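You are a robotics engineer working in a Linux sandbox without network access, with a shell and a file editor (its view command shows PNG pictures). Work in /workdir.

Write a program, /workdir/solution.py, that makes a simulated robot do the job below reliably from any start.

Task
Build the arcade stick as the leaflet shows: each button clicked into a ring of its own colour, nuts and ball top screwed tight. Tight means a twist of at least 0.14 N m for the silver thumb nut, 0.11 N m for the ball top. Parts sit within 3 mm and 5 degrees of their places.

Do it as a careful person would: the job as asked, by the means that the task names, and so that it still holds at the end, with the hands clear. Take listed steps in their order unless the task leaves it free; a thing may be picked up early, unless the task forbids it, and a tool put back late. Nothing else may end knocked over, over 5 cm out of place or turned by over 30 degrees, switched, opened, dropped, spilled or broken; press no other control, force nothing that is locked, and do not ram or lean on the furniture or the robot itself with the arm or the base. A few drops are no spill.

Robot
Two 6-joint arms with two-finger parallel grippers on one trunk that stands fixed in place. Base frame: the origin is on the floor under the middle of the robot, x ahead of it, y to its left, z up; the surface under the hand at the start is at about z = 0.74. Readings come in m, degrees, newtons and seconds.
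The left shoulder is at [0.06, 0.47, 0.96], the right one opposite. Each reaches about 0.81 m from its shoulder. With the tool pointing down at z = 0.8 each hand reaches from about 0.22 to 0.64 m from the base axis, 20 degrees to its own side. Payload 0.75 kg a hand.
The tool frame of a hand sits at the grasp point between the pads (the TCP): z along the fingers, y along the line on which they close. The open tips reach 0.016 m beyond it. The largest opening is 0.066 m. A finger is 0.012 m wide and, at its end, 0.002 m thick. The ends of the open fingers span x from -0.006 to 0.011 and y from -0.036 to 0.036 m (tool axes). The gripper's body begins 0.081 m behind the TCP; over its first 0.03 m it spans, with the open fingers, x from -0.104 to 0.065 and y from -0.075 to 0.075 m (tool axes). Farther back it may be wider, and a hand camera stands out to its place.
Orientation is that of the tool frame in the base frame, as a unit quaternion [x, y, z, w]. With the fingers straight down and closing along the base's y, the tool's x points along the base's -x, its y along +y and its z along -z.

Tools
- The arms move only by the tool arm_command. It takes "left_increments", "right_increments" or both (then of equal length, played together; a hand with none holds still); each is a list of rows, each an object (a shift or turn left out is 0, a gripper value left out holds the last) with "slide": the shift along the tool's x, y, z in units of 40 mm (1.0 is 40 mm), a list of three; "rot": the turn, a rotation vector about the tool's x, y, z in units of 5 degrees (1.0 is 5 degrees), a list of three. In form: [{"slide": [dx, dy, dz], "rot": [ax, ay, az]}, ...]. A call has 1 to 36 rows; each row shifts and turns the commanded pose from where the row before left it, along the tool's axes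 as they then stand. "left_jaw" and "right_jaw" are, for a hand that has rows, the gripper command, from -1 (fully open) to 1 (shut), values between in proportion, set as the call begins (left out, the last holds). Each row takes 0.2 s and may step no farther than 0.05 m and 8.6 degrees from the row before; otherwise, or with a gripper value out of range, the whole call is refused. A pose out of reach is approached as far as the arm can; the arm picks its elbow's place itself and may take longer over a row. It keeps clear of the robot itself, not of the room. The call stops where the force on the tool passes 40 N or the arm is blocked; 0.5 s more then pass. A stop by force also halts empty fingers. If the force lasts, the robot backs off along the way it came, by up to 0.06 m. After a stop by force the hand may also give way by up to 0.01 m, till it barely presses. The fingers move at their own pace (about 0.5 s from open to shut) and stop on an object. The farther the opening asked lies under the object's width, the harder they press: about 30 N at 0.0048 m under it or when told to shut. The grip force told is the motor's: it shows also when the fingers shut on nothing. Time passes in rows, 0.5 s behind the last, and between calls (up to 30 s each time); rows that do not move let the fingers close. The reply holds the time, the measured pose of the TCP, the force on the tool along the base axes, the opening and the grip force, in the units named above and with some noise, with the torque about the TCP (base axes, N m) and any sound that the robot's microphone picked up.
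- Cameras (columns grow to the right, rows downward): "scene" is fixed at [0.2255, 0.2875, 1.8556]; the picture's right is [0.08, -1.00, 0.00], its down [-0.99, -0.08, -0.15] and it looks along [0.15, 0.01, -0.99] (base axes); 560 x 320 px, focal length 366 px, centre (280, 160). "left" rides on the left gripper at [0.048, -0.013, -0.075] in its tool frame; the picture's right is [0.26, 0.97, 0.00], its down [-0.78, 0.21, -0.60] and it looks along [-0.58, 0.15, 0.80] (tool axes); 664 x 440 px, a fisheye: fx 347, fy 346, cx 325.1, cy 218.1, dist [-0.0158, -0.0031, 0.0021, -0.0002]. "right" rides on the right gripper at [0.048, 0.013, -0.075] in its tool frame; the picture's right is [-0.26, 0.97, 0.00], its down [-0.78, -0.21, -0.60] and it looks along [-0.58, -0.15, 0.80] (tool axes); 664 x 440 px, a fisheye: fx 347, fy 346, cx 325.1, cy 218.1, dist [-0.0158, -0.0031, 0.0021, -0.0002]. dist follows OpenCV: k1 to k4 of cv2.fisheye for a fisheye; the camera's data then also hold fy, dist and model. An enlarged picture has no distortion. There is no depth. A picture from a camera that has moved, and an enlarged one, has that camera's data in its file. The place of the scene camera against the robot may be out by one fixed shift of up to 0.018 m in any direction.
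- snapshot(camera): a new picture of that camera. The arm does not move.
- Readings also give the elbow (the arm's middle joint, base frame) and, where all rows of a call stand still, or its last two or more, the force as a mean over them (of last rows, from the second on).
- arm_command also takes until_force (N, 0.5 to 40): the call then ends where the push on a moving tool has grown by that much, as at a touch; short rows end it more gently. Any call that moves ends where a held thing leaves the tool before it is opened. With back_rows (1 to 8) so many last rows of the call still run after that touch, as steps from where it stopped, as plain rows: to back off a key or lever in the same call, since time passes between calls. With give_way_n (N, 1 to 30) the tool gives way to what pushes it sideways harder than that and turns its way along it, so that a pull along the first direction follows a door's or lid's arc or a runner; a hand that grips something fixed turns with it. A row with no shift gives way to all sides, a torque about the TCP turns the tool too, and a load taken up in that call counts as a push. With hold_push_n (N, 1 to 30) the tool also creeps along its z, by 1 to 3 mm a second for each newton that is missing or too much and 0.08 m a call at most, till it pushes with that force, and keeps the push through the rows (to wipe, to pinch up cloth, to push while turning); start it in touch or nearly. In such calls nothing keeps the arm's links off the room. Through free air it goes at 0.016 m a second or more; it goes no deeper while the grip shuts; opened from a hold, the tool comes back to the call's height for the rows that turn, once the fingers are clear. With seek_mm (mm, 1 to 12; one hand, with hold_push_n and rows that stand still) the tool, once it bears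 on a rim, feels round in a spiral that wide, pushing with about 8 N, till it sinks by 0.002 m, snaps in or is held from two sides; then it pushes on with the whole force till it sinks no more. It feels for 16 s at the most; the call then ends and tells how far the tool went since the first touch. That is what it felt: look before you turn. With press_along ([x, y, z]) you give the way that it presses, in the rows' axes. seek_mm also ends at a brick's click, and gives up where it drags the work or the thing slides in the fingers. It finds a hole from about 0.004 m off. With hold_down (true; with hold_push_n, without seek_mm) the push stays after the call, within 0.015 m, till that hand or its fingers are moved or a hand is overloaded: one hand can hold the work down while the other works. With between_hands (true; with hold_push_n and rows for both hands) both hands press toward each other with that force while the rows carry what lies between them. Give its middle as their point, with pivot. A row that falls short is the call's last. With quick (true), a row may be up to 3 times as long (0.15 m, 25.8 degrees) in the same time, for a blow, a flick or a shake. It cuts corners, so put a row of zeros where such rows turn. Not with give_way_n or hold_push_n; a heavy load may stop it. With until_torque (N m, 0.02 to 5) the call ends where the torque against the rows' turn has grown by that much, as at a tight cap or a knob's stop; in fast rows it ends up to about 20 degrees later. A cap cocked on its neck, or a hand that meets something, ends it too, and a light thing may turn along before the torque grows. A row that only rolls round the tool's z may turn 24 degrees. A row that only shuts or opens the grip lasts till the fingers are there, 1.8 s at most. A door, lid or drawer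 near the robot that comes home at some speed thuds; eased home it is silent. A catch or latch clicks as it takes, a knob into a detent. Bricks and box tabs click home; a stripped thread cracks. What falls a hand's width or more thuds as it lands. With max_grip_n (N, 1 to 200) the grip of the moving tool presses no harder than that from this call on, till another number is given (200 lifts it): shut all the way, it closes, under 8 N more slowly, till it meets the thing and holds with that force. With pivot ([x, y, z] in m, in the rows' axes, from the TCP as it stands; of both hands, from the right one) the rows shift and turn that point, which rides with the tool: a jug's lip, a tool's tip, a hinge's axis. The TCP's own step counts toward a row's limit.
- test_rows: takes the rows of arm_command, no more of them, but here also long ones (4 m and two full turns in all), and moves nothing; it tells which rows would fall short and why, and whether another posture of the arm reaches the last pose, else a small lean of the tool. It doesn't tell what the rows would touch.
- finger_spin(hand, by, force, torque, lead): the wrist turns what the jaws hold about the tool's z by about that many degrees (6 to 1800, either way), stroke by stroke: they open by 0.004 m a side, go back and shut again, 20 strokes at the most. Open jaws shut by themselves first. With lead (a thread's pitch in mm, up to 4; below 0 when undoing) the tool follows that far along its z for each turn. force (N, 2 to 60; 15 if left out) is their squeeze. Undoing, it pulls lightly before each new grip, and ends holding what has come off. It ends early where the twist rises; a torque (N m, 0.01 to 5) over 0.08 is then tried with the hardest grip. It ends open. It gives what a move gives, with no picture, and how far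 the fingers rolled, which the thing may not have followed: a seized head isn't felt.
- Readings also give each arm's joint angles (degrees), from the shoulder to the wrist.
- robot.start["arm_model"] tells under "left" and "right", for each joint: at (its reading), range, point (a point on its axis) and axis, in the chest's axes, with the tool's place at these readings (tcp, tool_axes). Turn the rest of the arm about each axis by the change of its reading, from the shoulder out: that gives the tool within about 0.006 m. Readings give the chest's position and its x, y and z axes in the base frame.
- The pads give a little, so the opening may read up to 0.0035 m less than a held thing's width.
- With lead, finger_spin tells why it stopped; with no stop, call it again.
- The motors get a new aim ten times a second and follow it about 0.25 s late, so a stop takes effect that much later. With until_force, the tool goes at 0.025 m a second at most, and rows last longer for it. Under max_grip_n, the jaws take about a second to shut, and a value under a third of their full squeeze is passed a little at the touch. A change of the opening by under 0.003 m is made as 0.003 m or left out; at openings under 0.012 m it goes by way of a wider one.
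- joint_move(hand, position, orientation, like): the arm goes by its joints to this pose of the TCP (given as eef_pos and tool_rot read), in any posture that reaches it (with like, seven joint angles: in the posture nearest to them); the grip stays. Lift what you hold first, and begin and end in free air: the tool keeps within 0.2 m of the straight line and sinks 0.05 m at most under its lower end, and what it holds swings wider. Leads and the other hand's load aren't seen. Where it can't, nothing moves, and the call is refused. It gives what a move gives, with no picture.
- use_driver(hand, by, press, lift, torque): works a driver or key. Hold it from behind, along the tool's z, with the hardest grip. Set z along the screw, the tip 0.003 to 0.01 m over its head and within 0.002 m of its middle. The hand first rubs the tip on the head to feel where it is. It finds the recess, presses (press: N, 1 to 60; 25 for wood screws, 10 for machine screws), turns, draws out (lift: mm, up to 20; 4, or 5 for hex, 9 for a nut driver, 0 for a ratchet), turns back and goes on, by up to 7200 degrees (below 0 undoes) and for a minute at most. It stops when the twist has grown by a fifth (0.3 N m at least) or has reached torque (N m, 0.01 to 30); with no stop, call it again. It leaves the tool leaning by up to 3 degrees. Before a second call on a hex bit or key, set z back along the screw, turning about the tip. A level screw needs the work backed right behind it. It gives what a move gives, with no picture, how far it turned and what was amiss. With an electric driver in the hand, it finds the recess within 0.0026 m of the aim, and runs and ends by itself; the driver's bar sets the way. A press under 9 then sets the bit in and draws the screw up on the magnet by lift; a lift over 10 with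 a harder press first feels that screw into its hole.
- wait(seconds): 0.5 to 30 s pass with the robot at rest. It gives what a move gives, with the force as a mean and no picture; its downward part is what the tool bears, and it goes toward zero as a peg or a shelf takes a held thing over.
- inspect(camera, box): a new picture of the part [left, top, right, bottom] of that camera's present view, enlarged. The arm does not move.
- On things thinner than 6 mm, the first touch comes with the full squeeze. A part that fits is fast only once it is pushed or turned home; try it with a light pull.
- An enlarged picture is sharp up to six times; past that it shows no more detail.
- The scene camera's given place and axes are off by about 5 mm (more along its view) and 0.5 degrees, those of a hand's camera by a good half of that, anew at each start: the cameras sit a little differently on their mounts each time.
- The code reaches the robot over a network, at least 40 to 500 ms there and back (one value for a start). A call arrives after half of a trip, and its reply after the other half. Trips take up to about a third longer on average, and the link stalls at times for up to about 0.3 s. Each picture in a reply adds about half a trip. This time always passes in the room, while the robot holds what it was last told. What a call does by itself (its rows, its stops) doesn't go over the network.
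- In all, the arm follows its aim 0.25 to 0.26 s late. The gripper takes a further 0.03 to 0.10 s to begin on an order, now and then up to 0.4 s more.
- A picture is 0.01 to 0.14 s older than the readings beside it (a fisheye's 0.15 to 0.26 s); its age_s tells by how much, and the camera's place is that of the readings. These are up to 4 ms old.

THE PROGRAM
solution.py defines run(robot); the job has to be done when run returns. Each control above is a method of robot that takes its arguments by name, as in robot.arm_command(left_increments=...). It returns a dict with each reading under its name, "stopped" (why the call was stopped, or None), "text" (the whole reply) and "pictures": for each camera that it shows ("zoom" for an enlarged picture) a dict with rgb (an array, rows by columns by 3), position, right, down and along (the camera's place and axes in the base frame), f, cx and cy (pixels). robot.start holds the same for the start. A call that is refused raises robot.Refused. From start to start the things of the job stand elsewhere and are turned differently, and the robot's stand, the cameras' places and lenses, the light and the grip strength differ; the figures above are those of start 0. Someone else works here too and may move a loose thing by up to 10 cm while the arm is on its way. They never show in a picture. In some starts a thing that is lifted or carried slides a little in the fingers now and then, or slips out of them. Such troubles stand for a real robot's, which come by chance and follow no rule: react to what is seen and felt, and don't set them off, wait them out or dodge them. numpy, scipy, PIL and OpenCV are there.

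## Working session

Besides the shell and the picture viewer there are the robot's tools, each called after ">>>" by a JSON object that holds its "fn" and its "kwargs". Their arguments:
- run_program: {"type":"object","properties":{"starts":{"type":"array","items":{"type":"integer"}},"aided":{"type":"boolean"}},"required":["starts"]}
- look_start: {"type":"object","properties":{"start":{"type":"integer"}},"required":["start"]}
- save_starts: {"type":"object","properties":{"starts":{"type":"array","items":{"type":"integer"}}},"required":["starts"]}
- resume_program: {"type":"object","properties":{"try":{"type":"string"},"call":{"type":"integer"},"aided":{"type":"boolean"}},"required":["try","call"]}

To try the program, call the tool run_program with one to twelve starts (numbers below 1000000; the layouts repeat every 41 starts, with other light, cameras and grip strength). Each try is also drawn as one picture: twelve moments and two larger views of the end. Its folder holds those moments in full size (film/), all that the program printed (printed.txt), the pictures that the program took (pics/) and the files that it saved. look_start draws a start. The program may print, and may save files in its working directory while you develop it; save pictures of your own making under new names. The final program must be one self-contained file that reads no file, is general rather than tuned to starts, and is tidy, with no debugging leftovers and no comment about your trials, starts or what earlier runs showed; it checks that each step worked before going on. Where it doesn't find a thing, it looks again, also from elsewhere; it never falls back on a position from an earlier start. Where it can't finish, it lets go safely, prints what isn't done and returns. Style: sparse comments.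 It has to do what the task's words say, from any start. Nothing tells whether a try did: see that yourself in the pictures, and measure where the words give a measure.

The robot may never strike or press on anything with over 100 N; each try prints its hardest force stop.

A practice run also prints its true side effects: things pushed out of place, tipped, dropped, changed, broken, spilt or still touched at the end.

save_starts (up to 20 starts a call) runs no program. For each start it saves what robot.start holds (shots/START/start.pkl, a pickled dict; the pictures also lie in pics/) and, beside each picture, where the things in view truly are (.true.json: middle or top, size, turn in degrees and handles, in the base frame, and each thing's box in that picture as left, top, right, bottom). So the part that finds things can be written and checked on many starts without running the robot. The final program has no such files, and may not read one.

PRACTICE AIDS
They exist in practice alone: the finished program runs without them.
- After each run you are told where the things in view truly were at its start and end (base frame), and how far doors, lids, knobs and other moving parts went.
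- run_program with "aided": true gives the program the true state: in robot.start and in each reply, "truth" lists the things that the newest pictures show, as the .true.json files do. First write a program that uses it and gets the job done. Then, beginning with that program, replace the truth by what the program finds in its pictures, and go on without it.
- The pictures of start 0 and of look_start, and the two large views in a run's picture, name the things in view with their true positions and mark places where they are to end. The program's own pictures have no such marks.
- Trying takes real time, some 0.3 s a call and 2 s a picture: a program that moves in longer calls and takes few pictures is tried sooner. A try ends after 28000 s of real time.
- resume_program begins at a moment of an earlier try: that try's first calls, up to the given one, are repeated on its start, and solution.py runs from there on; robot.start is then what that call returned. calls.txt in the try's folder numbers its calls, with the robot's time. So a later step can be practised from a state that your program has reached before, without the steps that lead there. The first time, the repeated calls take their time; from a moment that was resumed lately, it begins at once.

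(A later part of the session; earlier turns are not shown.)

```bash
cd /workdir; cat src/a_geom.py src/b_view.py
```

```text
"""Builds the arcade stick with two soft arms, guided by model fits in the cameras' pictures."""
import contextlib
import functools
import itertools

import cv2
import numpy as np
from scipy import ndimage
from scipy.linalg import block_diag
from scipy.spatial import ConvexHull
from scipy.spatial.transform import Rotation

MM = 1e-3
DEG = np.pi / 180
UP = np.array([0.0, 0.0, 1.0])
DOWN = np.diag([-1.0, 1.0, -1.0])
HANDS = ("left", "right")


# ---------------------------------------------------------------- geometry

def unit(v):
    v = np.asarray(v, float)
    return v / np.maximum(np.linalg.norm(v, axis=-1, keepdims=True), 1e-12)


def norm(v):
    return float(np.linalg.norm(v))


def rot(vector):
    return cv2.Rodrigues(np.asarray(vector, float))[0]


def rotvec(R):
    return Rotation.from_matrix(R[:3, :3]).as_rotvec()


def rot_y(a):
    c, s = np.cos(a), np.sin(a)
    return np.array([[c, 0, s], [0, 1, 0], [-s, 0, c]])


def rot_z(a):
    c, s = np.cos(a), np.sin(a)
    return np.array([[c, -s, 0], [s, c, 0], [0, 0, 1]])


def wrap(a, period=2 * np.pi):
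    return (a + period / 2) % period - period / 2


def frame(p=(0, 0, 0), R=None):
    T = np.eye(4)
    T[:3, 3] = p
    if R is not None:
        T[:3, :3] = R
    return T


def inv(T):
    return frame(-T[:3, :3].T @ T[:3, 3], T[:3, :3].T)


def apply(T, P):
    return np.asarray(P, float) @ T[:3, :3].T + T[:3, 3]


def nudged(T, step):
    """T shifted by step[:3] and turned about its own origin by step[3:], in outer axes."""
    return frame(T[:3, 3] + step[:3], rot(step[3:]) @ T[:3, :3])


def gap(T, T0):
    """The step that nudges T0 onto T."""
    return np.r_[T[:3, 3] - T0[:3, 3], rotvec(T[:3, :3] @ T0[:3, :3].T)]


def lifted(T, height):
    return frame(T[:3, 3] + height * UP, T[:3, :3])


def backed(T, distance):
    return T @ frame([0, 0, -distance])


def yaw_of(T):
    return np.arctan2(T[1, 0] - T[0, 1], T[0, 0] + T[1, 1])


def tilt_of(T):
    return np.arccos(np.clip(T[2, 2], -1, 1))


def lean_of(tool):
    return np.pi - tilt_of(tool)


def swing(a, b):
    """The shortest rotation that takes direction a to direction b."""
    axis = np.cross(a, b)
    if norm(axis) < 1e-9:
        axis = np.cross(a, [0.36, 0.48, 0.8])
    return rot(unit(axis) * np.arctan2(norm(np.cross(a, b)), np.dot(a, b)))


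def skew(v):
    return np.array([[0, -v[2], v[1]], [v[2], 0, -v[0]], [-v[1], v[0], 0]])


def spread(*sigmas):
    return np.diag(np.square(sigmas))


def camera_frame(picture):
    axes = np.c_[picture["right"], picture["down"], picture["along"]]
    return frame(picture["position"], Rotation.from_matrix(axes).as_matrix())


def tool_frame(reply, hand):
    return frame(reply[hand + "_eef_pos"], Rotation.from_quat(reply[hand + "_tool_rot"]).as_matrix())


def ring(count):
    a = np.arange(count) * 2 * np.pi / count
    return np.c_[np.cos(a), np.sin(a), np.zeros(count)]


def grid(*axes):
    return np.array(list(itertools.product(*axes)), float)


# ---------------------------------------------------------------- pictures and model fits

HUES = {"red": 0, "orange": -42, "yellow": -80, "green": -155, "blue": 130}
GREY_ON_MAT = np.array([0.2, -0.11])


def tint(rgb):
    """The logarithms of red and of blue over green, which shadows hardly change."""
    logs = np.log(rgb + 8.0)
    return logs[..., ::2] - logs[..., 1:2]


def colour_name(tints):
    """The colour of a patch, from its tints against the mat's; None for black, grey and white."""
    tints = tints - GREY_ON_MAT
    vivid = tints[np.linalg.norm(tints, axis=1) > 0.42]
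    if len(vivid) > 0.3 * len(tints):
        red, blue = np.median(vivid, 0)
        return min(HUES, key=lambda name: abs(wrap(np.arctan2(blue, red) - HUES[name] * DEG)))


class View:
    """A picture, its lens, the camera's place T and the solids that may block its sight."""

    def __init__(self, picture, T, blockers=()):
        self.rgb = np.asarray(picture["rgb"])
        self.T = T
        self.blockers = list(blockers)
        self.size = np.array(self.rgb.shape[1::-1])
        self.focal = np.array([picture["f"], picture.get("fy", picture["f"])], float)
        self.centre = np.array([picture["cx"], picture["cy"]], float) - 0.5
        self.dist = np.asarray(picture["dist"], float) if picture.get("model") == "fisheye" else None
        self.blurs = {}

    @property
    def eye(self):
        return self.T[:3, 3]

    def warp(self, angle):
        return angle * np.polyval(np.r_[self.dist[::-1], 1.0], angle * angle)

    def project(self, P):
        q = (np.asarray(P, float) - self.eye) @ self.T[:3, :3]
        if self.dist is None:
            return self.centre + self.focal * q[..., :2] / np.maximum(q[..., 2:], 1e-4)
        r = np.hypot(q[..., 0], q[..., 1]) + 1e-12
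        return self.centre + self.focal * q[..., :2] * (self.warp(np.arctan2(r, q[..., 2])) / r)[..., None]

    def rays(self, uv):
        xy = (np.asarray(uv, float) - self.centre) / self.focal
        depth = np.ones(xy.shape[:-1])
        if self.dist is not None:
            r = np.linalg.norm(xy, axis=-1) + 1e-12
            angle = r
            for _ in range(3):
                angle = angle + r - self.warp(angle)
            depth = r / np.tan(angle)
        return unit(np.concatenate([xy, depth[..., None]], -1)) @ self.T[:3, :3].T

    def on_level(self, uv, z):
        rays = self.rays(uv)
        return self.eye + rays * ((z - self.eye[2]) / np.minimum(rays[..., 2:], -1e-3))

    def scale(self, point):
        """Pixels per metre at a point."""
        return self.focal[0] / norm(point - self.eye)

    def box_round(self, point, size):
        half = np.clip(size / 2 * self.scale(point), 12, self.size[1] / 2 - 1)
        middle = np.clip(self.project(point), half, self.size - 1 - half)
        return np.round(np.r_[middle - half, middle + half]).astype(int).tolist()

    def inside(self, uv, margin=3):
        ok = np.all((uv > margin) & (uv < self.size - 1 - margin), -1)
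        if self.dist is not None:
            ok &= np.linalg.norm(uv - self.size / 2, axis=-1) < 0.53 * self.size[0]
        return ok

    def sees(self, P):
        ok = self.inside(self.project(P))
        for shape, T in self.blockers:
            back = inv(T)
            ok[ok] = ~shape.hides(apply(back, self.eye), apply(back, P[ok]))
        return ok

    def sample(self, uv, blur=1.0):
        blur = 2 ** (round(2 * np.log2(max(blur, 0.7))) / 2)
        if blur not in self.blurs:
            self.blurs[blur] = cv2.GaussianBlur(self.rgb.astype(np.float32), (0, 0), blur)
        flat = np.asarray(uv, np.float32).reshape(-1, 2)
        rows = np.resize(flat, (len(flat) // 512 + 1, 512, 2))
        out = cv2.remap(self.blurs[blur], rows, None, cv2.INTER_LINEAR, borderMode=cv2.BORDER_REPLICATE)
        return out.reshape(-1, 3)[:len(flat)].reshape(np.shape(uv)[:-1] + (3,))

    def edges_across(self, uv, normal, reach, polarity, keep=3):
        """Offsets along each normal to the strongest edges within reach, and their contrasts."""
        step = max(1.0, reach / 8)
        count = int(np.ceil(reach / step)) + 2
        along = normal[:, ::-1] * [1, -1]
        taps = (uv[:, None, None] + normal[:, None, None] * (np.arange(-count, count + 1) * step)[:, None, None]
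                + along[:, None, None] * (np.arange(-2, 3) * 1.3 * step)[:, None])
        colour = np.sqrt(self.sample(taps, 0.9 * step) + 6)
        across = (colour[:, 2:] - colour[:, :-2]).mean(2)
        sideways = (colour[:, 1:-1, 3:] - colour[:, 1:-1, :2]).mean(2) * 2 / 3.9
        strength = np.linalg.norm(across, axis=-1)
        mid, before, after = strength[:, 1:-1], strength[:, :-2], strength[:, 2:]
        contrast = mid - 1.5 * np.linalg.norm(sideways, axis=-1)[:, 1:-1]
        wrong_way = polarity[:, None] * across.sum(-1)[:, 1:-1] > 0
        contrast[(mid < before) | (mid <= after) | wrong_way] = 0
        fine = 0.5 * (before - after) / np.minimum(before - 2 * mid + after, -1e-6)
        offsets = (np.arange(2 - count, count - 1) + np.clip(fine, -0.5, 0.5)) * step
        best = np.argsort(-contrast, 1)[:, :keep]
        return np.take_along_axis(offsets, best, 1), np.maximum(np.take_along_axis(contrast, best, 1), 0)


class Hull:
    """A convex solid, from its corners in mm."""

    def __init__(self, corners):
        self.corners = np.asarray(corners, float) * MM
        planes = np.unique(ConvexHull(self.corners).equations.round(7), axis=0)
        self.normals, self.offsets = planes[:, :3], planes[:, 3]

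    def hides(self, eye, P, skin):
        start = P @ self.normals.T + self.offsets + skin
        rate = (eye - P) @ self.normals.T
        t = -start / np.where(np.abs(rate) < 1e-12, 1e-12, rate)
        enter = np.where(rate < 0, t, 0).max(1, initial=0)
        return enter < np.where(rate < 0, 1, t).min(1, initial=1)


class Shape:
    """Edges and solids of a rigid thing, given in mm in its own axes.

    Every edge sample has a direction to the outside and a polarity: 1 where the inside is known
    to be the brighter side, -1 where it is the darker one, else 0. A rounded rim shows only where it is part of
    the outline; its samples also tell whether it is a top (1) or a bottom (-1)."""

    def __init__(self, pitch=2.0, skin=0.15):
        self.pitch, self.skin = pitch, skin * MM
        self.solids, self.rounds, self.balls = [], [], []
        self.grooves = np.zeros((0, 10))
        self.samples = np.zeros((0, 11))

    def add(self, points, tangents, outward, polarity, rounded=0):
        block = np.zeros((len(points), 11))
        block[:, :3], block[:, 3:6], block[:, 6:9], block[:, 9:] = points * MM, tangents, outward, (polarity, rounded)
        self.samples = np.vstack([self.samples, block])
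        return self

    def line(self, a, b, outward=(0, 0, 0), polarity=0):
        a, b = np.array(a, float), np.array(b, float)
        count = max(1, round(norm(b - a) / self.pitch))
        return self.add(a + np.outer((np.arange(count) + 0.5) / count, b - a), unit(b - a), outward, polarity)

    def rect(self, x, y, z, polarity=0):
        for side, out in enumerate((-1, 1)):
            self.line((x[side], y[0], z), (x[side], y[1], z), (out, 0, 0), polarity)
            self.line((x[0], y[side], z), (x[1], y[side], z), (0, out, 0), polarity)
        return self

    def block(self, x, y, z):
        self.solids.append(Hull(grid(x, y, z)))
        return self

    def box(self, x, y, z, foot=True):
        for a, b in itertools.product(x, y):
            self.line((a, b, z[0]), (a, b, z[1]))
        if foot:
            self.rect(x, y, z[0])
        return self.rect(x, y, z[1]).block(x, y, z)

    def circle(self, radius, z, at=(0, 0), polarity=0, rounded=0):
        out = ring(max(12, round(2 * np.pi * radius / self.pitch)))
        return self.add(out * radius + (*at, z), np.cross(UP, out), out, polarity, rounded)

    def cylinder(self, radius, z, at=(0, 0), rims=(0, 1), rounded=False):
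        self.solids.append(Hull(np.vstack([ring(24) * radius + (*at, h) for h in z])))
        self.rounds.append((radius * MM, np.array(z) * MM, np.array([*at, 0]) * MM))
        for end in rims:
            self.circle(radius, z[end], at, rounded=rounded * (2 * end - 1))
        return self

    def knurl(self, radius, z, count):
        """Grooves along a cylinder, which show where they face the eye."""
        self.grooves = np.array([[*(out * radius + h * UP) * MM, *UP, *out, 0]
                                 for out in ring(count) for h in np.linspace(*z, 10)])
        return self

    def ball(self, radius, z):
        self.balls.append((radius * MM, z * MM * UP))
        self.solids.append(Hull(np.vstack([(ring(12) * np.cos(a) + np.sin(a) * UP) * radius + z * UP
                                           for a in np.linspace(-1.4, 1.4, 7)])))
        return self

    def hides(self, eye, P):
        hidden = np.zeros(len(P), bool)
        for solid in self.solids:
            hidden |= solid.hides(eye, P, self.skin)
        return hidden

    def outline(self, eye):
        """The edge samples that an eye at this place can see."""
        sight, rounded = eye - self.samples[:, :3], self.samples[:, 10]
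        rim = (rounded * sight[:, 2] > 0) != (np.sum(sight * self.samples[:, 6:9], 1) > 0)
        facing = np.sum(unit(eye - self.grooves[:, :3]) * self.grooves[:, 6:9], 1) > 0.7
        parts = [self.samples[rim | (rounded == 0), :10], self.grooves[facing]]
        for radius, z, at in self.rounds:
            flat = (eye - at) * [1, 1, 0]
            count = max(2, round((z[1] - z[0]) / MM / self.pitch))
            share = (np.arange(count) + 0.5) / count
            cosine = radius / max(norm(flat), 1e-6)
            for side in (-1, 1) if abs(cosine) < 0.9 else ():
                out = rot_z(side * np.arccos(cosine)) @ unit(flat)
                points = at + out * radius + np.outer(z[0] + share * (z[1] - z[0]), UP)
                parts.append(np.c_[points, np.tile([*UP, *out, 0], (count, 1))])
        for radius, at in self.balls:
            towards, sine = unit(eye - at), radius / norm(eye - at)
            out = ring(round(2 * np.pi * radius / MM / self.pitch)) @ swing(UP, towards).T
            points = at + radius * (sine * towards + np.sqrt(1 - sine ** 2) * out)
            parts.append(np.c_[points, np.cross(towards, out), out, np.zeros(len(out))])
        samples = np.vstack(parts)
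        samples = samples[~self.hides(eye, samples[:, :3])]
        if not len(self.grooves):
            return samples
        cells = np.round(unit(samples[:, :3] - eye) @ swing(UP, -unit(eye))[:, :2] * norm(eye) / (self.pitch * MM))
        return samples[np.unique(cells @ [1, 4096], return_index=True)[1]]


class Fit:
    """A shape's fitted place, what the picture told about it, and the share of its edges found."""

    def __init__(self, T, information=None, score=0.0, count=0):
        self.T, self.score, self.count = T, score, count
        self.information = np.zeros((6, 6)) if information is None else information


def visible_edges(view, shape, T):
    samples = shape.outline(apply(inv(T), view.eye))
    samples = samples[view.sees(apply(T, samples[:, :3]))]
    P = apply(T, samples[:, :3])
    uv = view.project(P)
    tangent = view.project(P + 1e-4 * samples[:, 3:6] @ T[:3, :3].T) - uv
    normal = unit(tangent[:, ::-1] * [1, -1])
    outward = np.sum((view.project(P + 1e-4 * samples[:, 6:9] @ T[:3, :3].T) - uv) * normal, 1)
    return samples[:, :3], uv, normal, samples[:, 9] * np.sign(outward)


def fit_shape(view, shape, T, covariance, reach, prior=None):
    """Moves a shape from T onto the picture's edges, searching `reach` metres to either side."""
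    prior = T if prior is None else prior
    stiffness = np.linalg.inv(covariance)
    scale = view.scale(T[:3, 3])
    noise = max(0.6, 0.12 * MM * scale)
    reach, finest = reach * scale, 4 * noise
    reaches = [max(reach * 0.6 ** k, finest) for k in range(max(0, int(np.log(reach / finest) / 0.51)) + 3)]
    for reach in reaches:
        points, uv, normal, polarity = visible_edges(view, shape, T)
        if len(points) < 8:
            return Fit(T)
        offsets, contrast = view.edges_across(uv, normal, reach, polarity)
        trust = np.clip((contrast - 0.06) / 0.35, 0, 1) * (0.5 + 0.5 * contrast / (contrast.max(1, keepdims=True) + 1e-6))
        rows = np.arange(len(points))
        for width in (0.6 * reach, 0.4 * reach, 0.3 * reach):
            P = apply(T, points)
            now = view.project(P)
            misses = offsets - np.sum((now - uv) * normal, 1)[:, None]
            weights = trust / (1 + (misses / width) ** 2) ** 2
            pick = weights.argmax(1)
            miss, weight = misses[rows, pick], weights[rows, pick]
            slope = np.stack([np.sum((view.project(P + 1e-5 * e) - now) * normal, 1) for e in np.eye(3)], 1) / 1e-5
            J = np.c_[slope, np.cross(P - T[:3, 3], slope)]
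            weighted = J.T * weight / (width ** 2 * max(1.0, len(points) / 60))
            information = weighted @ J
            T = nudged(T, np.linalg.solve(information + stiffness, weighted @ miss - stiffness @ gap(T, prior)))
    return Fit(T, information, float(weight.mean()), len(points))


def best_fit(view, shape, starts, covariance, reach, good=0.7, tries=8):
    """The best fit from any of the starts, shaken out of near misses along its least certain directions."""
    def merit(fit):
        return fit.score * np.sqrt(fit.count)

    best, prior = max(((fit_shape(view, shape, T, covariance, reach), T) for T in starts), key=lambda f: merit(f[0]))
    random, points = np.random.default_rng(0), shape.samples[::7, :3]
    for _ in range(tries if len(points) else 0):
        if best.score > good or not best.count:
            break
        step = np.linalg.cholesky(np.linalg.inv(best.information + np.linalg.inv(covariance))) @ random.normal(size=6)
        moves = view.project(apply(nudged(best.T, step), points)) - view.project(apply(best.T, points))
        size = np.sqrt(np.mean(moves ** 2) * 2) / view.scale(best.T[:3, 3])
        shaken = nudged(best.T, step * min(reach, 0.004) * 0.75 / size)
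        best = max(best, fit_shape(view, shape, shaken, covariance, min(reach, 0.004), prior), key=merit)
    return best


class Plan:
    """A picture laid flat on the level of a point, `half` metres to each side, for template searches."""

    def __init__(self, view, middle, half, grain):
        self.view, self.grain = view, grain
        self.shape = tuple(2 * np.ceil(np.broadcast_to(half, 2) / grain).astype(int) + 1)
        self.origin = middle - np.r_[np.array(self.shape) // 2 * grain, 0]
        self.points = self.origin + grain * np.stack([*np.indices(self.shape), np.zeros(self.shape)], -1)
        self.rgb = view.sample(view.project(self.points), 0.5 * grain * view.scale(middle))
        coarse = self.points[::3, ::3]
        seen = view.sees(coarse.reshape(-1, 3)).reshape(coarse.shape[:2]).astype(np.uint8)
        self.seen = cv2.erode(cv2.resize(seen, self.shape[::-1], interpolation=cv2.INTER_NEAREST), np.ones((5, 5))) > 0
        self.responses = None

    def flatten(self, P):
        """Where points seem to lie on the level."""
        rays = P - self.view.eye
        return self.view.eye + rays * (self.origin[2] - self.view.eye[2]) / np.minimum(rays[:, 2:], -0.01)

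    def silhouette(self, shape, T):
        mask = np.zeros(self.shape, np.uint8)
        for solid in shape.solids:
            cells = (self.flatten(apply(T, solid.corners)) - self.origin)[:, 1::-1] / self.grain
            cv2.fillConvexPoly(mask, cv2.convexHull(np.round(cells).astype(np.int32)), 1)
        return mask > 0

    def edge_responses(self):
        if self.responses is None:
            dx, dy = np.gradient(cv2.GaussianBlur(np.sqrt(self.rgb + 6), (0, 0), 0.8), axis=(0, 1))
            across = np.array([np.linalg.norm(dx * c + dy * s, axis=-1) for c, s, _ in ring(16)[:8]], np.float32)
            strength = np.clip((2 * across - 2.5 * np.roll(across, 4, 0) - 0.08) / 0.5, 0, 1)
            strength = np.array([cv2.GaussianBlur(cv2.dilate(s, np.ones((3, 3))), (0, 0), 0.8) for s in strength])
            self.responses = (strength - 0.5 * strength.mean(0)) * self.seen
        return self.responses

    def match(self, shape, T):
        """For each cell, how well the edges of a shape that is turned like T and stands there agree."""
        samples = shape.outline(apply(inv(T), self.view.eye))
        samples = samples[::len(samples) // 250 + 1]
        a, b = (self.flatten(apply(T, samples[:, :3] + d * samples[:, 3:6])) for d in (0, 1e-4))
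        bins = np.round(np.arctan2(b[:, 0] - a[:, 0], a[:, 1] - b[:, 1]) * 8 / np.pi).astype(int) % 8
        cells = np.round((a - T[:3, 3])[:, :2] / self.grain).astype(int)
        responses, total = self.edge_responses(), np.zeros(self.shape, np.float32)
        rows, columns = self.shape
        for k, (i, j) in zip(bins.tolist(), np.clip(cells, (-rows, -columns), self.shape).tolist()):
            total[max(-i, 0):rows - max(i, 0), max(-j, 0):columns - max(j, 0)] += (
                responses[k, max(i, 0):rows + min(i, 0), max(j, 0):columns + min(j, 0)])
        return total / len(cells)

    def best_places(self, shape, poses, span, count=3):
        """The best few of the poses, each shifted on the level by up to `span`."""
        found = []
        for T in poses:
            score = self.match(shape, T)
            score[np.linalg.norm(self.points[..., :2] - T[:2, 3], axis=-1) > span] = 0
            peaks = np.argwhere((score >= cv2.dilate(score, np.ones((7, 7)))) & (score > 0.6 * score.max()))
            found += [(score[i, j], frame([*self.points[i, j, :2], T[2, 3]], T[:3, :3])) for i, j in peaks]
        return [T for _, T in sorted(found, key=lambda item: -item[0])[:count]]
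```

```bash
cd /workdir; cat src/c_models.py
```

```text
# ---------------------------------------------------------------- the hand and the parts (mm)

FINGER_TIP = [(8.6, 0, 16), (-1.35, 0, 16), (8.6, 2, 16), (-1.35, 2, 16)]
FINGER_WAIST = [(15.8, 3.6, -20), (-14.2, 3.6, -20), (15.8, 17.8, -20), (-14.2, 17.8, -20)]
FINGER_BASE = [(x, y, z) for x, z in ((16, -20), (-15, -20), (28, -33), (32, -45), (30, -81), (-30, -81))
               for y in (4 - z / 20, 28)]


def fingers(width, grow=0.0):
    """The two fingers at an opening, in the tool's axes."""
    shape = Shape(pitch=1.0, skin=0.15 - grow)
    for side in (-1, 1):
        def at(points):
            return (np.array(points, float) + (0, width / MM / 2, 0)) * (1, side, 1)
        shape.solids += [Hull(at(FINGER_TIP + FINGER_WAIST)), Hull(at(FINGER_BASE))]
        near, far, outer, far_base, outer_base = at(FINGER_TIP[:3] + [(-21.3, 5.56, -40), FINGER_WAIST[2]])
        shape.line(near, far, (0, -side, 0), -1).line(far, far_base, (0, -side, 0), -1)
        shape.line(outer, outer_base, (1, 0, 1), -1)
    return shape


@functools.lru_cache(maxsize=64)
def hand_points(width):
    """Points all over the fingers and the near side of the hand, in the tool's axes."""
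    parts = [grid(range(-36, 37, 12), range(-75, 76, 15), [-81]), grid(range(-104, 66, 12), range(-33, 34, 11), [-81]),
             grid((40, 50, 60), range(-30, 31, 10), [-64]), grid([-115, 60], range(-30, 31, 15), [-120]),
             grid(range(-50, 51, 20), range(-40, 41, 20), [-160, -215])]
    for z in (16, 12, 8, 3, -3, -10, -17, -25, -33, -42, -52, -65):
        back, front, inner, outer = (np.interp(-z, (-16, 20, 45, 81), values) for values in (
            (-1.4, -14.2, -23, -30), (8.6, 15.8, 32, 32), (0, 3.6, 6, 8), (2, 17.8, 28, 42)))
        across = np.linspace(inner, outer, 3) + width / MM / 2
        parts.append(grid(np.linspace(back, front, 5), np.r_[across, -across], [z]))
    return np.vstack(parts) * MM


RIM, FLOOR, PANEL_TOP = 50, 4, 54
STUDS = [(-66, 116), (66, 116), (-66, -116), (66, -116)]
SHAFT, WEIGHT_SEAT, BOARD_SEAT = (0, 78), (-33, -40), (34, -40)
RINGS = [(15, 16), (-27, 16), (25, -22), (-17, -22), (25, -60), (-17, -60), (19, -98), (-23, -98)]


def rib(shape, a, b, inward, top, thickness, bevel):
    """A white rib on the case's floor, from the line a-b of its inner face."""
    a, b, inward = (np.array([*v, 0.0]) for v in (a, b, inward))
    profile = [inward * u + UP * z for u, z in
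               ((0, top - bevel), (-thickness, top), (-bevel, top), (0, FLOOR), (-thickness, FLOOR))]
    shape.solids.append(Hull([end + corner for end in (a, b) for corner in profile]))
    shape.line(a + profile[0], b + profile[0], inward, 1).line(a + profile[1], b + profile[1], -inward, 1)


def case_shape():
    shape = Shape(pitch=2.5).rect((-80, 80), (-130, 130), RIM).rect((-77, 77), (-127, 127), RIM)
    (px, py), (wx, wy), (bx, by) = SHAFT, WEIGHT_SEAT, BOARD_SEAT
    for s in (-1, 1):
        shape.block((s * 80, s * 77), (-130, 130), (0, RIM)).block((-80, 80), (s * 130, s * 127), (0, RIM))
        rib(shape, (px + s * 26.4, py - 26.4), (px + s * 26.4, py + 26.4), (-s, 0), 16, 4.2, 2.1)
        rib(shape, (px - 26.4, py + s * 26.4), (px + 26.4, py + s * 26.4), (0, -s), 16, 4.2, 2.1)
        rib(shape, (wx - 17.6, wy + s * 55.6), (wx + 17.6, wy + s * 55.6), (0, -s), 9.8, 3.2, 1.6)
        rib(shape, (bx + s * 12, by - 20), (bx + s * 12, by + 20), (-s, 0), 7.7, 3, 0)
        shape.circle(5, 7.7, (bx, by + s * 33), 1)
        for t in (-1, 1):
            rib(shape, (wx + s * 17.6, wy + t * 20), (wx + s * 17.6, wy + t * 55.6), (-s, 0), 9.8, 3.2, 1.6)
            shape.line((s * 80, t * 130, 2), (s * 80, t * 130, RIM))
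    for at in STUDS:
        shape.cylinder(3, (RIM, 65), at, rims=())
        shape.solids.append(Hull([(*(r[:2] * 7 + at), z) for r in ring(8) for z in (FLOOR, RIM)]))
    return shape


def panel_shape(bottom=0):
    top, outline = bottom + 4, ((-80, 80), (-130, 130))
    shape = Shape(pitch=2.5).rect(*outline, top, 1).rect(*outline, bottom)
    for at in RINGS:
        shape.circle(18.5, top, at, -1).circle(15.8, top, at, 1)
    for at in STUDS:
        shape.circle(3.3, top, at, -1)
    return shape.circle(10, top, SHAFT, -1).block(*outline, (bottom, top))


def board_shape():
    shape = Shape(1).box((-40, 40), (-19, 19), (0, 1.6)).box((-22, 22), (-7, 7), (1.6, 14.6))
    return shape.rect((-19, 19), (-3, 3), 14.6, -1).circle(2.7, 1.6, (-33, 0)).circle(2.7, 1.6, (33, 0))


def lever_shape():
    shape = Shape(1).box((-26, 26), (-26, 26), (0, 32)).cylinder(11, (32, 42))
    return shape.cylinder(4.5, (42, 85), rims=(1,)).cylinder(3, (85, 93), rims=())


def nut_shape():
    shape = Shape(0.6).cylinder(7, (0.5, 4.3), rims=()).cylinder(6.5, (0, 0.5), rims=(0,)).cylinder(10.8, (4.3, 14))
    return shape.circle(3.85, 0, polarity=-1).circle(3.85, 14, polarity=-1).knurl(10.8, (4.8, 13.5), 24)


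def button_shape():
    shape = Shape(0.8).circle(12.5, 0).cylinder(14.6, (2.5, 20.1), rims=(0,), rounded=True)
    shape.cylinder(16.5, (20.1, 23.4), rounded=True).cylinder(12.1, (23.4, 29), rims=(1,), rounded=True)
    shape.solids.append(Hull(np.vstack([ring(24) * 12.5, ring(24) * 14.6 + 2.5 * UP, ring(12) * 8 + 29.5 * UP])))
    return shape


class Grasp:
    """The tool's frame T in a part's axes, from where the pads touch, how far the tips go past that and the width
    between them (mm), the way the fingers close, and the tool's pitch about that line and slant to it (degrees).
    A part that rights itself when let go may be set down askew by `tip`, which keeps the hand off the ground."""

    def __init__(self, touch, depth, width, pitch, slant=0, heading=0.0, off_axis=2.5, drawback=0, askew=0):
        self.width, self.pad = width * MM, np.array([off_axis, 0, 16 - depth]) * MM
        self.touch = np.array(touch) * MM + UP * self.width * abs(np.sin(slant * DEG)) / 4
        R = rot_z(heading * DEG) @ rot([slant * DEG, 0, 0]) @ rot_y(pitch * DEG) @ DOWN
        self.T, self.slanted = frame(self.touch - R @ self.pad, R), slant != 0
        askew = np.clip(abs(pitch) - 25, 0, askew)
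        self.tip = frame(self.touch, rot_y(-np.sign(pitch) * askew * DEG)) @ frame(-self.touch)
        self.drawback = drawback + self.slanted + askew / 30


def grasps(touch, depth, width, pitches=(-57, *range(-50, 51, 10), 57), slants=(0,), **options):
    return [Grasp(touch, depth, width, pitch, slant, **options) for pitch in pitches for slant in slants]


class Kind:
    """A sort of part: its grasps, makeshift ones that only serve to move it, its colours (None for grey), in how many
    turns it looks alike, the tilts in degrees at which it may have come to rest, the heights of stands that it may lie
    on, and the share of its edges that a fit has to find."""

    def __init__(self, name, shape, proper, makeshift=(), colours=(None,), turns=24, tilts=(), stands=(), passing=0.36,
                 mass=0.0):
        self.name, self.shape, self.grasps, self.makeshift = name, shape, proper, list(makeshift)
        self.colours, self.tilts, self.stands, self.passing = colours, tilts, stands, passing
        self.mass, self.round = mass, turns > 4
        self.turns = np.array([frame(R=rot_z(2 * np.pi * k / turns)) for k in range(turns)])
        self.corners = np.vstack([solid.corners for solid in shape.solids])
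        self.points = np.vstack([self.corners, shape.samples[::2, :3]])
        self.radius, self.height = np.hypot(*self.corners.T[:2]).max(), self.corners[:, 2].max()
        self.girth = self.corners[:, :2].max(0).min()
        self.reach = 0.0 if self.round else 0.7 * self.radius

    def alike(self, T):
        """The poses in which it looks as in T; a round part has a level y axis in the first."""
        if self.round and tilt_of(T) > 3 * DEG:
            T = frame(T[:3, 3], rot_z(np.arctan2(T[1, 2], T[0, 2])) @ rot_y(tilt_of(T)))
        return T @ self.turns

    def resting(self, spot, R):
        """Its pose when it is turned by R and lies on a spot."""
        middle = R @ UP * min(self.height / 2, 0.016)
        return frame(spot - [*middle[:2], (self.corners @ R[2]).min()], R)


CASE, LID = case_shape(), panel_shape(RIM)
CASE_BLOCK = Shape().block((-82, 82), (-132, 132), (0, PANEL_TOP))
EASEL = Shape()
EASEL.solids.append(Hull([(x, y, z) for x, z in ((232, 0), (410, 300), (600, 300), (600, 0)) for y in (-310, 150)]))
ASLANT, ALL_ROUND, STEEP = (-30, -15, 0, 15, 30), range(-135, 136, 15), range(-30, 31, 5)
PANEL = Kind("panel", panel_shape(), grasps((-1, -3, 2), 8, 22, heading=-40.1), turns=1, mass=0.2)
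BOARD = Kind("board", board_shape(), grasps((0, 0, 10), 4.5, 14),
             grasps((0, 0, 10), 4.5, 14, ASLANT, (-32, -24, -16, -8, 8, 16, 24, 32)), ["green"], 2, [13])
WEIGHT = Kind("weight", Shape(1.5).box((-55, 55), (-17, 17), (0, 16)), grasps((0, 0, 10), 4, 34),
              grasps((0, 0, 10), 4, 34, ASLANT, (-18, -12, -6, 6, 12, 18))
              + grasps((44, 0, 12), 2.5, 34, (-34, -26, -18, 0, 18, 26, 34), range(-15, 16, 3), drawback=3), turns=2, tilts=[8], mass=0.47)
LEVER = Kind("lever unit", lever_shape(), grasps((0, 0, 23), 6, 52),
             grasps((0, 0, 25), 5, 52, ASLANT, (-8, 8)) + grasps((0, 0, 18), 8, 52, ALL_ROUND, askew=22),
             turns=4, tilts=[10, 90], mass=0.1)
NUT = Kind("nut", nut_shape(), grasps((0, 0, 9), 5, 21.2, STEEP, off_axis=0), grasps((0, 0, 9), 4, 21.2, ALL_ROUND, askew=22),
           tilts=[20, 50, 70, 90, 130, 180], passing=0.26)
BUTTON = Kind("button", button_shape(), grasps((0, 0, 21.7), 6, 33), grasps((0, 0, 21.7), 6, 33, ALL_ROUND, askew=22),
              ["red", "yellow", "green", "blue"], tilts=[18, 50, 84, 115, 180])
WASHER = Kind("washer", Shape(0.8).cylinder(20, (0, 3)).circle(5.4, 3),
              grasps((0, 0, 1.5), 4.5, 40) + grasps((0, 0, 1.5), 1.5, 40, (-5, 0, 5), drawback=4),
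              turns=48, tilts=[15], stands=[0.012])
SLEEVE = Kind("sleeve", Shape(0.5).cylinder(7.53, (0, 29)).circle(5.7, 29), grasps((0, 0, 19), 6, 14.8),
              grasps((0, 0, 14.5), 3.5, 14.8, ALL_ROUND, askew=12), ["orange"], tilts=[70, 90])
BALL = Kind("ball top", Shape(0.8).ball(17.1, 17), grasps((0, 0, 17), 8, 34.2, off_axis=1.5), colours=["red"],
            passing=0.5)
COUNTS = {PANEL: 1, BOARD: 1, WEIGHT: 1, LEVER: 1, NUT: 4, BUTTON: 8, WASHER: 1, SLEEVE: 1, BALL: 1}
```

```bash
cd /workdir; cat src/d_kin.py src/e_arm.py
```

```text
# ---------------------------------------------------------------- kinematics

class Chain:
    """The six joints of one arm: shoulder yaw and pitch, elbow, and a spherical wrist."""

    MOVING = [0, 1, 3, 4, 5, 6]

    def __init__(self, start, hand):
        model = start["arm_model"][hand]
        points, moving = np.array(model["point"]), self.MOVING
        self.name = hand
        self.side = np.sign(model["axis"][0][2])
        self.shoulder = points[1] + start["chest position"]
        self.limits = np.array(model["range"])[moving] * DEG
        q = np.array(model["at"])[moving] * DEG
        upper = (rot_z(self.side * q[0]) @ rot_y(q[1])).T @ (points[3] - points[1])
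        self.upper = upper * [1, 0, 1]
        self.fore = norm(points[5] - points[3])
        self.hand = norm(model["tcp"] - points[5])

    def links(self, q):
        """The tool's frame, and a point on and the direction of each joint's axis."""
        s = self.side
        R1 = rot_z(s * q[0])
        elbow = self.shoulder + R1 @ rot_y(q[1]) @ self.upper
        R3 = R1 @ rot_y(q[1] + q[2])
        wrist = elbow + self.fore * R3[:, 2]
        R5 = R3 @ rot_z(s * q[3]) @ rot_y(q[4])
        points = np.array([self.shoulder, self.shoulder, elbow, wrist, wrist, wrist])
        axes = np.array([s * UP, R1[:, 1], R1[:, 1], s * R3[:, 2], R5[:, 1], s * R5[:, 2]])
        return frame(wrist + self.hand * R5[:, 2], R5 @ rot_z(s * q[5])), points, axes

    def forward(self, q):
        return self.links(q)[0]

    def jacobian(self, q, point):
        _, points, axes = self.links(q)
        return np.vstack([np.cross(axes, point - points).T, axes.T])

    def read(self, reply):
        """The joint angles that best agree with both the angles and the pose in a reply."""
        q, T = np.array(reply[self.name + "_joint angles"])[self.MOVING] * DEG, tool_frame(reply, self.name)
        J = self.jacobian(q, T[:3, 3])
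        weighted = J.T / np.repeat([0.1 * MM, 0.06 * DEG], 3) ** 2
        return q + np.linalg.solve(weighted @ J + np.eye(6) / (0.035 * DEG) ** 2, weighted @ gap(T, self.forward(q)))

    def gravity(self, q, load=0.0):
        """Rough torques that the links' weight and a load in kg put on the joints."""
        T, points, axes = self.links(q)
        middles = np.array([points[1] + points[2], points[2] + points[3], points[3] + T[:3, 3], 2 * T[:3, 3]]) / 2
        masses = np.array([0.8, 0.9, 0.9, load]) * (np.arange(4) >= np.array([0, 0, 1, 1, 2, 2])[:, None])
        moments = masses @ middles - masses.sum(1)[:, None] * points
        return 9.81 * (axes[:, 1] * moments[:, 0] - axes[:, 0] * moments[:, 1])

    def inverse(self, T, spare=0.0):
        """Elbow-up joint angles for a pose; None where less than `spare` of the reach would be left."""
        d = T[:3, 3] - self.hand * T[:3, 2] - self.shoulder
        a, b, c = norm(self.upper), self.fore, norm(d)
        if spare and not 0.1 < c < a + b - spare:
            return None
        c = min(c, a + b - 1e-6)
        bend = np.arctan2(self.upper[0], self.upper[2])
        yaw = np.arctan2(d[1], d[0])
        pitch = np.arctan2(np.hypot(d[0], d[1]), d[2]) - np.arccos((a * a + c * c - b * b) / (2 * a * c)) - bend
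        elbow = np.arccos((c * c - a * a - b * b) / (2 * a * b)) + bend
        W = (rot_z(yaw) @ rot_y(pitch + elbow)).T @ T[:3, :3]
        q = np.array([self.side * yaw, pitch, elbow, self.side * np.arctan2(W[1, 2], W[0, 2]),
                      np.arccos(np.clip(W[2, 2], -1, 1)), self.side * np.arctan2(W[2, 1], -W[2, 0])])
        return q

    def between(self, q0, q1, shares):
        """Joint angles along a way that keeps the tool's height and its distance from the shoulder even."""
        ends = []
        for q in (q0, q1):
            T = self.forward(q)
            d = T[:3, 3] - self.shoulder
            azimuth = np.arctan2(d[1], d[0])
            ends.append(np.r_[azimuth, np.hypot(d[0], d[1]), d[2], rot_z(-azimuth) @ T[:3, 2], q[5]])
        way = []
        for share in shares:
            azimuth, radius, height, *axis, roll = ends[0] + share * (ends[1] - ends[0])
            R = rot_z(azimuth)
            T = frame(self.shoulder + R @ [radius, 0, height], R @ swing(-UP, unit(axis)) @ DOWN)
            way.append(np.r_[self.inverse(T)[:5], roll])
        return way

    def allows(self, q, spare):
        margin = 2 * DEG + spare * 3
        return bool(np.all((q > self.limits[:, 0] + margin) & (q < self.limits[:, 1] - margin)))


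class Landmark:
    """A thing at rest whose place T is estimated along with the arms' errors."""

    def __init__(self, T, covariance):
        self.T, self.prior, self.stiffness = T, T, np.linalg.inv(covariance)


class Geometry:
    """Where an arm's tool and camera truly are for given joint readings."""

    SPREAD = np.r_[3 * MM, 3 * MM, 3 * MM, np.array([0.5, 0.5, 0.1]) * DEG,
                   np.array([2, 1.5, 1.5, 4, 2, 2]) * DEG,
                   np.array([0.001, 0.08, 0.1, 0.4, 0.3, 0.001]) * DEG,
                   4 * MM, 4 * MM, 4 * MM, np.full(3, 0.3 * DEG)]

    def __init__(self, chain, mount):
        self.chain, self.given_mount = chain, mount
        self.set(np.zeros(24))

    def set(self, errors):
        self.errors = errors
        self.base = nudged(frame(self.chain.shoulder), errors[:6]) @ frame(-self.chain.shoulder)
        self.mount = nudged(self.given_mount, errors[18:])

    def true_joints(self, q, load):
        return q + self.errors[6:12] + self.errors[12:18] * self.chain.gravity(q, load)

    def tool(self, q, load=0.0):
        return self.base @ self.chain.forward(self.true_joints(q, load))

    def joints(self, T, load=0.0, spare=0.002):
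        """The readings at which the tool is truly at T, or None."""
        q = self.chain.inverse(inv(self.base) @ T, spare)
        if q is not None:
            q = 2 * q - self.true_joints(q - self.errors[6:12], load) - self.errors[6:12]
            return q if self.chain.allows(q, spare) else None

    def slopes(self, q, load, point):
        """How a place that is seen at a point shifts and turns with each error."""
        T, points, axes = self.chain.links(self.true_joints(q, load))

        def turns(directions, origins):
            return np.vstack([np.cross(directions, point - origins).T, directions.T])

        joints, shifts = turns(axes, points), np.eye(6)[:, :3]
        return np.hstack([shifts, turns(np.eye(3), points[0]), joints, joints * self.chain.gravity(q, load),
                          shifts @ T[:3, :3], turns(T[:3, :3].T, apply(T, self.mount[:3, 3]))])


class Calibration:
    """Least squares over all sightings for both arms' errors and the landmarks' places."""

    FLOOR = spread(*[0.25 * MM] * 3, *[0.08 * DEG] * 3)

    def __init__(self, geometries):
        self.geometries, self.landmarks, self.sightings = list(geometries), [], []
        self.covariance = np.diag(np.tile(Geometry.SPREAD, 2) ** 2)

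    def add(self, geometry, view, fit, landmark=None):
        """Takes in a fit of a landmark or, without one, of the hand's own fingers."""
        floor = self.FLOOR * (1.0 if landmark else 0.1)
        information = fit.information @ np.linalg.inv(np.eye(6) + floor @ fit.information)
        self.sightings.append((geometry, view.posture, inv(view.T) @ fit.T, information, landmark))
        if landmark and landmark not in self.landmarks:
            self.landmarks.append(landmark)
        for doubt in (0.0, 0.02, 0.05) if len(self.sightings) < 25 else (0.02,):
            self.improve(doubt)

    def columns(self, geometry, landmark=None):
        own = 24 * self.geometries.index(geometry) + np.arange(24)
        return np.r_[own, 48 + 6 * self.landmarks.index(landmark) + np.arange(6)] if landmark else own

    def improve(self, doubt):
        A = block_diag(*[np.diag(Geometry.SPREAD ** -2.0)] * 2, *[mark.stiffness for mark in self.landmarks])
        b = -A @ np.concatenate([g.errors for g in self.geometries] + [gap(m.T, m.prior) for m in self.landmarks])
        for geometry, posture, seen, information, landmark in self.sightings:
            tool = geometry.tool(*posture)
            apparent = tool @ geometry.mount @ seen
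            miss, J = gap(apparent, landmark.T if landmark else tool), geometry.slopes(*posture, apparent[:3, 3])
            J = np.hstack([J, -np.eye(6)]) if landmark else J * (np.arange(24) >= 18)
            weighted = J.T @ information / (1 + doubt * miss @ information @ miss)
            columns = self.columns(geometry, landmark)
            A[np.ix_(columns, columns)] += weighted @ J
            b[columns] -= weighted @ miss
        self.covariance = np.linalg.inv(A)
        step = self.covariance @ b
        for k, geometry in enumerate(self.geometries):
            geometry.set(geometry.errors + step[24 * k:24 * k + 24])
        for landmark, change in zip(self.landmarks, step[48:].reshape(-1, 6)):
            landmark.T = nudged(landmark.T, change)

    def doubt(self, geometry, posture, point, landmark=None):
        """The covariance of where something at a point will seem to be in that hand's picture."""
        J = geometry.slopes(*posture, point)
        landmark = landmark if landmark in self.landmarks else None
        J, columns = np.hstack([J, -np.eye(6)]) if landmark else J, self.columns(geometry, landmark)
        return J @ self.covariance[np.ix_(columns, columns)] @ J.T + 4 * self.FLOOR


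# ---------------------------------------------------------------- the arms

_, SHOULDER, ELBOW, _, BEND, ROLL = np.eye(6)
WRIST = np.array([0, 0, 0, 1, 1, 1])


class Trouble(Exception):
    """A step that did not work out."""


class Arm:
    """Moves one arm in true coordinates, making up for the droop and the friction of its joints."""

    DROOP = np.array([0, 0.17, 0.13, 0.1, 0.3, 0]) * DEG
    FRICTION = np.array([0.1, 0.06, 0.3, 0.11, 0.1, 0.12]) * DEG
    LOAD_FRICTION = np.array([0, 0.08, 0, 0, 0, 0]) * DEG
    OPEN = 0.066

    def __init__(self, robot, hand):
        self.robot, self.hand = robot, hand
        self.chain = Chain(robot.start, hand)
        self.lens = robot.start["pictures"][hand]
        self.geometry = Geometry(self.chain, inv(tool_frame(robot.start, hand)) @ camera_frame(self.lens))
        self.parked = False
        self.held = self.grasp = self.grip = self.pressed = None
        self.slack, self.borne, self.heard, self.mat_tints = np.zeros(6), 0.0, "", []
        self.note(robot.start)

    def note(self, reply):
        self.reply, self.stopped = reply, reply.get("stopped")
        self.q = self.chain.read(reply)
        self.width = reply[self.hand + "_gripper_width"]
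        self.lift = reply[self.hand + "_wrist_force"][2]
        self.twist = -float(tool_frame(reply, self.hand)[:3, 2] @ reply[self.hand + "_ft_torque"])
        self.heard += reply.get("heard") or ""

    @property
    def load(self):
        return self.held.kind.mass if self.held else 0.0

    @property
    def T(self):
        return self.geometry.tool(self.q, self.load)

    @property
    def empty(self):
        """Whether the fingers have closed on what they should be holding."""
        return self.width < self.grasp.width - 0.006

    @property
    def aim(self):
        return self.q if self.pressed is None else self.pressed

    def strain(self, q, load):
        """By how many N m the shoulder's load is above what it lifts with ease."""
        return self.chain.gravity(q, load)[1] - 11.0

    def body(self, opening=0.0):
        """Points on the hand and on what it holds, in the tool's axes."""
        points = hand_points(max(self.width, opening))
        return np.vstack([points, apply(self.grip, self.held.kind.points)]) if self.held else points

    def joints(self, T):
        q = self.geometry.joints(T, self.load)
        if q is None:
            raise Trouble("a pose is out of reach")
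        return q

    def spare_reach(self, T):
        wrist = T[..., :3, 3] - self.chain.hand * T[..., :3, 2]
        span = norm(self.chain.upper) + self.chain.fore
        return span - np.linalg.norm(wrist - apply(self.geometry.base, self.chain.shoulder), axis=-1)

    def within_reach(self, T):
        """T, drawn toward the shoulder as far as it has to be."""
        inward = unit((self.chain.shoulder - T[:3, 3]) * [1, 1, 0])
        return frame(T[:3, 3] + 1.3 * max(0.0, 0.004 - self.spare_reach(T)) * inward, T[:3, :3])

    def motors(self, q, load):
        return q - self.DROOP * self.chain.gravity(q, load)

    def play(self, q):
        return self.FRICTION + self.LOAD_FRICTION * np.abs(self.chain.gravity(q, self.load))

    def lose_track(self):
        self.slack, self.pressed, self.borne = np.zeros(6), None, self.load

    def send(self, rows, opening=None, **options):
        if opening is not None:
            options[self.hand + "_jaw"] = float(np.clip(1 - 2 * opening / self.OPEN, -1, 1))
        for first in range(0, len(rows), 36):
            self.note(self.robot.arm_command(**{self.hand + "_increments": rows[first:first + 36]}, **options))
            if self.stopped:
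                self.lose_track()
                return False
        return True

    def follow(self, way, rest=0, push=None, ease=False, **options):
        """Sends a row for each of the joint readings on the way; False if the call was stopped.

        With a `push` in newtons the way's end stays the aim, reached or not, and the hand bears down that much
        more. With `ease` the joints end in the middle of their play."""
        motors = self.motors(self.aim, self.borne)
        rows, aim = [], self.chain.forward(motors + self.play(motors) * self.slack)
        limit = 2.9 if options.get("quick") else 0.97
        loads = np.linspace(self.borne, self.load - (push or 0) / 9.81, len(way) + 1)[1:]
        for q, load in zip(way, loads if push else np.full(len(way), self.load)):
            motors, before = self.motors(q, load), motors
            self.slack = np.clip(self.slack + (motors - before) / (0.03 * DEG), -1, 1) * (not ease)
            step = gap(self.chain.forward(motors + self.play(motors) * self.slack), aim)
            parts = int(max(norm(step[:3]) / 0.05, norm(step[3:]) / (8.6 * DEG)) / limit) + 1
            for _ in range(parts):
                R, aim = aim[:3, :3], nudged(aim, step / parts)
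                rows.append({"slide": (step[:3] @ R / parts / 0.04).tolist(),
                             "rot": (step[3:] @ R / parts / (5 * DEG)).tolist()})
        self.pressed, self.borne, self.parked = None if push is None else way[-1], loads[-1], False
        return self.send(rows + [{"slide": [0, 0, 0]}] * rest, **options)

    def way(self, poses, stride=0.02, turn=8 * DEG, q=None):
        """Joint readings from here through the poses, with a soft start and a halt at each."""
        way, q = [], self.q if q is None else q
        for T in poses:
            goal = self.joints(T)
            step = gap(self.chain.forward(goal), self.chain.forward(q))
            size = max(norm(step[:3]) / stride, norm(step[3:]) / turn, abs(goal[5] - q[5]) / turn)
            shares = np.r_[0.4, np.ones(int(size)), 0.4].cumsum() if size > 0.4 else np.ones(1)
            way += self.chain.between(q, goal, shares / shares[-1])[:-1] + [goal] * (1 + (size > 1))
            q = goal
        return way

    def go(self, *poses, stride=0.02, **options):
        if not self.follow(self.way(poses, stride), **options):
            raise Trouble(f"the {self.hand} arm was stopped: {self.stopped}")

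    def glide(self, q, rows, **options):
        return self.follow(list(np.linspace(self.aim, q, rows + 1)[1:]), **options)

    def set_fingers(self, opening, **options):
        self.send([{"slide": [0, 0, 0]}] * 3, opening, **options)

    def slopes(self, point):
        """How a point on the tool shifts and how the tool turns about the vertical with each joint."""
        return self.chain.jacobian(self.geometry.true_joints(self.q, self.load), point)[[0, 1, 2, 5]]

    def fine_step(self, point, miss):
        """The change of the shoulder's pitch and of the wrist that makes up for a small miss."""
        step, joints = np.zeros(6), [1, 3, 4, 5]
        step[joints] = np.linalg.solve(self.slopes(point)[:, joints], miss[[0, 1, 2, 5]])
        return step * (np.abs(step) > 0.08 * DEG)

    def settle(self, T, ride, across, along, radius=0.0):
        """Brings a frame that rides with the tool to T; the last bit is left to the joints that stick least."""
        for _ in range(6):
            now = self.T @ ride
            miss = gap(T, now)
            if abs(miss[2]) > 0.008 or norm(miss[:2]) > 0.004 or norm(miss[3:5]) * max(radius, 0.07) > 0.002:
                self.go(T @ inv(ride), stride=0.012)
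            elif abs(miss[2]) > along:
                self.follow([self.q + self.fine_step(now[:3, 3], miss)])
            elif norm(miss[:2]) + abs(miss[5]) * radius > across:
                self.follow([self.q + 0.85 * self.fine_step(now[:3, 3], miss * [1, 1, 0, 0, 0, 1]) * WRIST])
            else:
                return True
        return False

    def line_up(self, T, ride, across, radius):
        """Sets the wrist so that the shoulder alone can lower a frame to T; by how much it will miss."""
        for left in range(4, -1, -1):
            now = self.T @ ride
            miss, drop = gap(T, now), self.slopes(now[:3, 3])[:, 1]
            rest = miss[[0, 1, 2, 5]] - drop * miss[2] / drop[2]
            if not left or norm(rest[:2]) + abs(rest[3]) * radius < across:
                return -rest[:2]
            self.follow([self.q + 0.85 * self.fine_step(now[:3, 3], miss) * WRIST])

    def shoulder_step(self, height):
        return SHOULDER * height / self.slopes(self.T[:3, 3])[2, 1]

    def dip(self, depth):
        """Lowers the aim by the shoulder alone."""
        return self.glide(self.aim + self.shoulder_step(-depth), 2, push=0)

    def rise(self, height):
        """Stops pressing and lifts the tool by the shoulder alone."""
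        return self.follow([np.where(SHOULDER, self.q, self.aim) + self.shoulder_step(height)])

    @property
    def roll(self):
        """The last joint's angle, clockwise as seen from the wrist."""
        return self.chain.side * self.aim[5]

    def stance(self, point, spare=0.006):
        """The most upright way in which the tool gets to a point."""
        outward = point - self.chain.shoulder
        for lean in np.arange(0, 50, 1.5) * DEG:
            R = rot_z(np.arctan2(outward[1], outward[0])) @ rot_y(-lean) @ DOWN
            if self.spare_reach(backed(frame(point, R), 0.01)) > spare:
                break
        return R

    def turn(self, angle, **options):
        """Rolls the hand by its last joint alone."""
        goal = self.aim + ROLL * self.chain.side * angle
        return self.glide(goal, int(abs(angle) / (22 * DEG)) + 1, quick=True, **options)

    def press(self, T, push, stride=0.004):
        """Goes to T or as near as it can get, and bears down."""
        way = self.way([T], stride, q=self.pressed)
        return self.follow(way + way[-1:] * int(1 + push / 8), 1, push)

    def relax(self):
        self.follow([self.q], ease=True)

    def picture(self, point=None, size=0.0):
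        """A view from the hand's camera: all of it, or an enlarged square round a point."""
        camera = self.T @ self.geometry.mount
        if point is None:
            reply = self.robot.snapshot(camera=self.hand)
        else:
            reply = self.robot.inspect(camera=self.hand, box=View(self.lens, camera).box_round(point, size))
        self.heard += reply.get("heard") or ""
        view = View(reply["pictures"][self.hand if point is None else "zoom"], camera)
        view.posture = self.q, self.load
        return view

    def tints(self, rgb):
        """Tints in this hand's pictures, against the mat's."""
        return tint(rgb) - np.median(self.mat_tints, 0)
```

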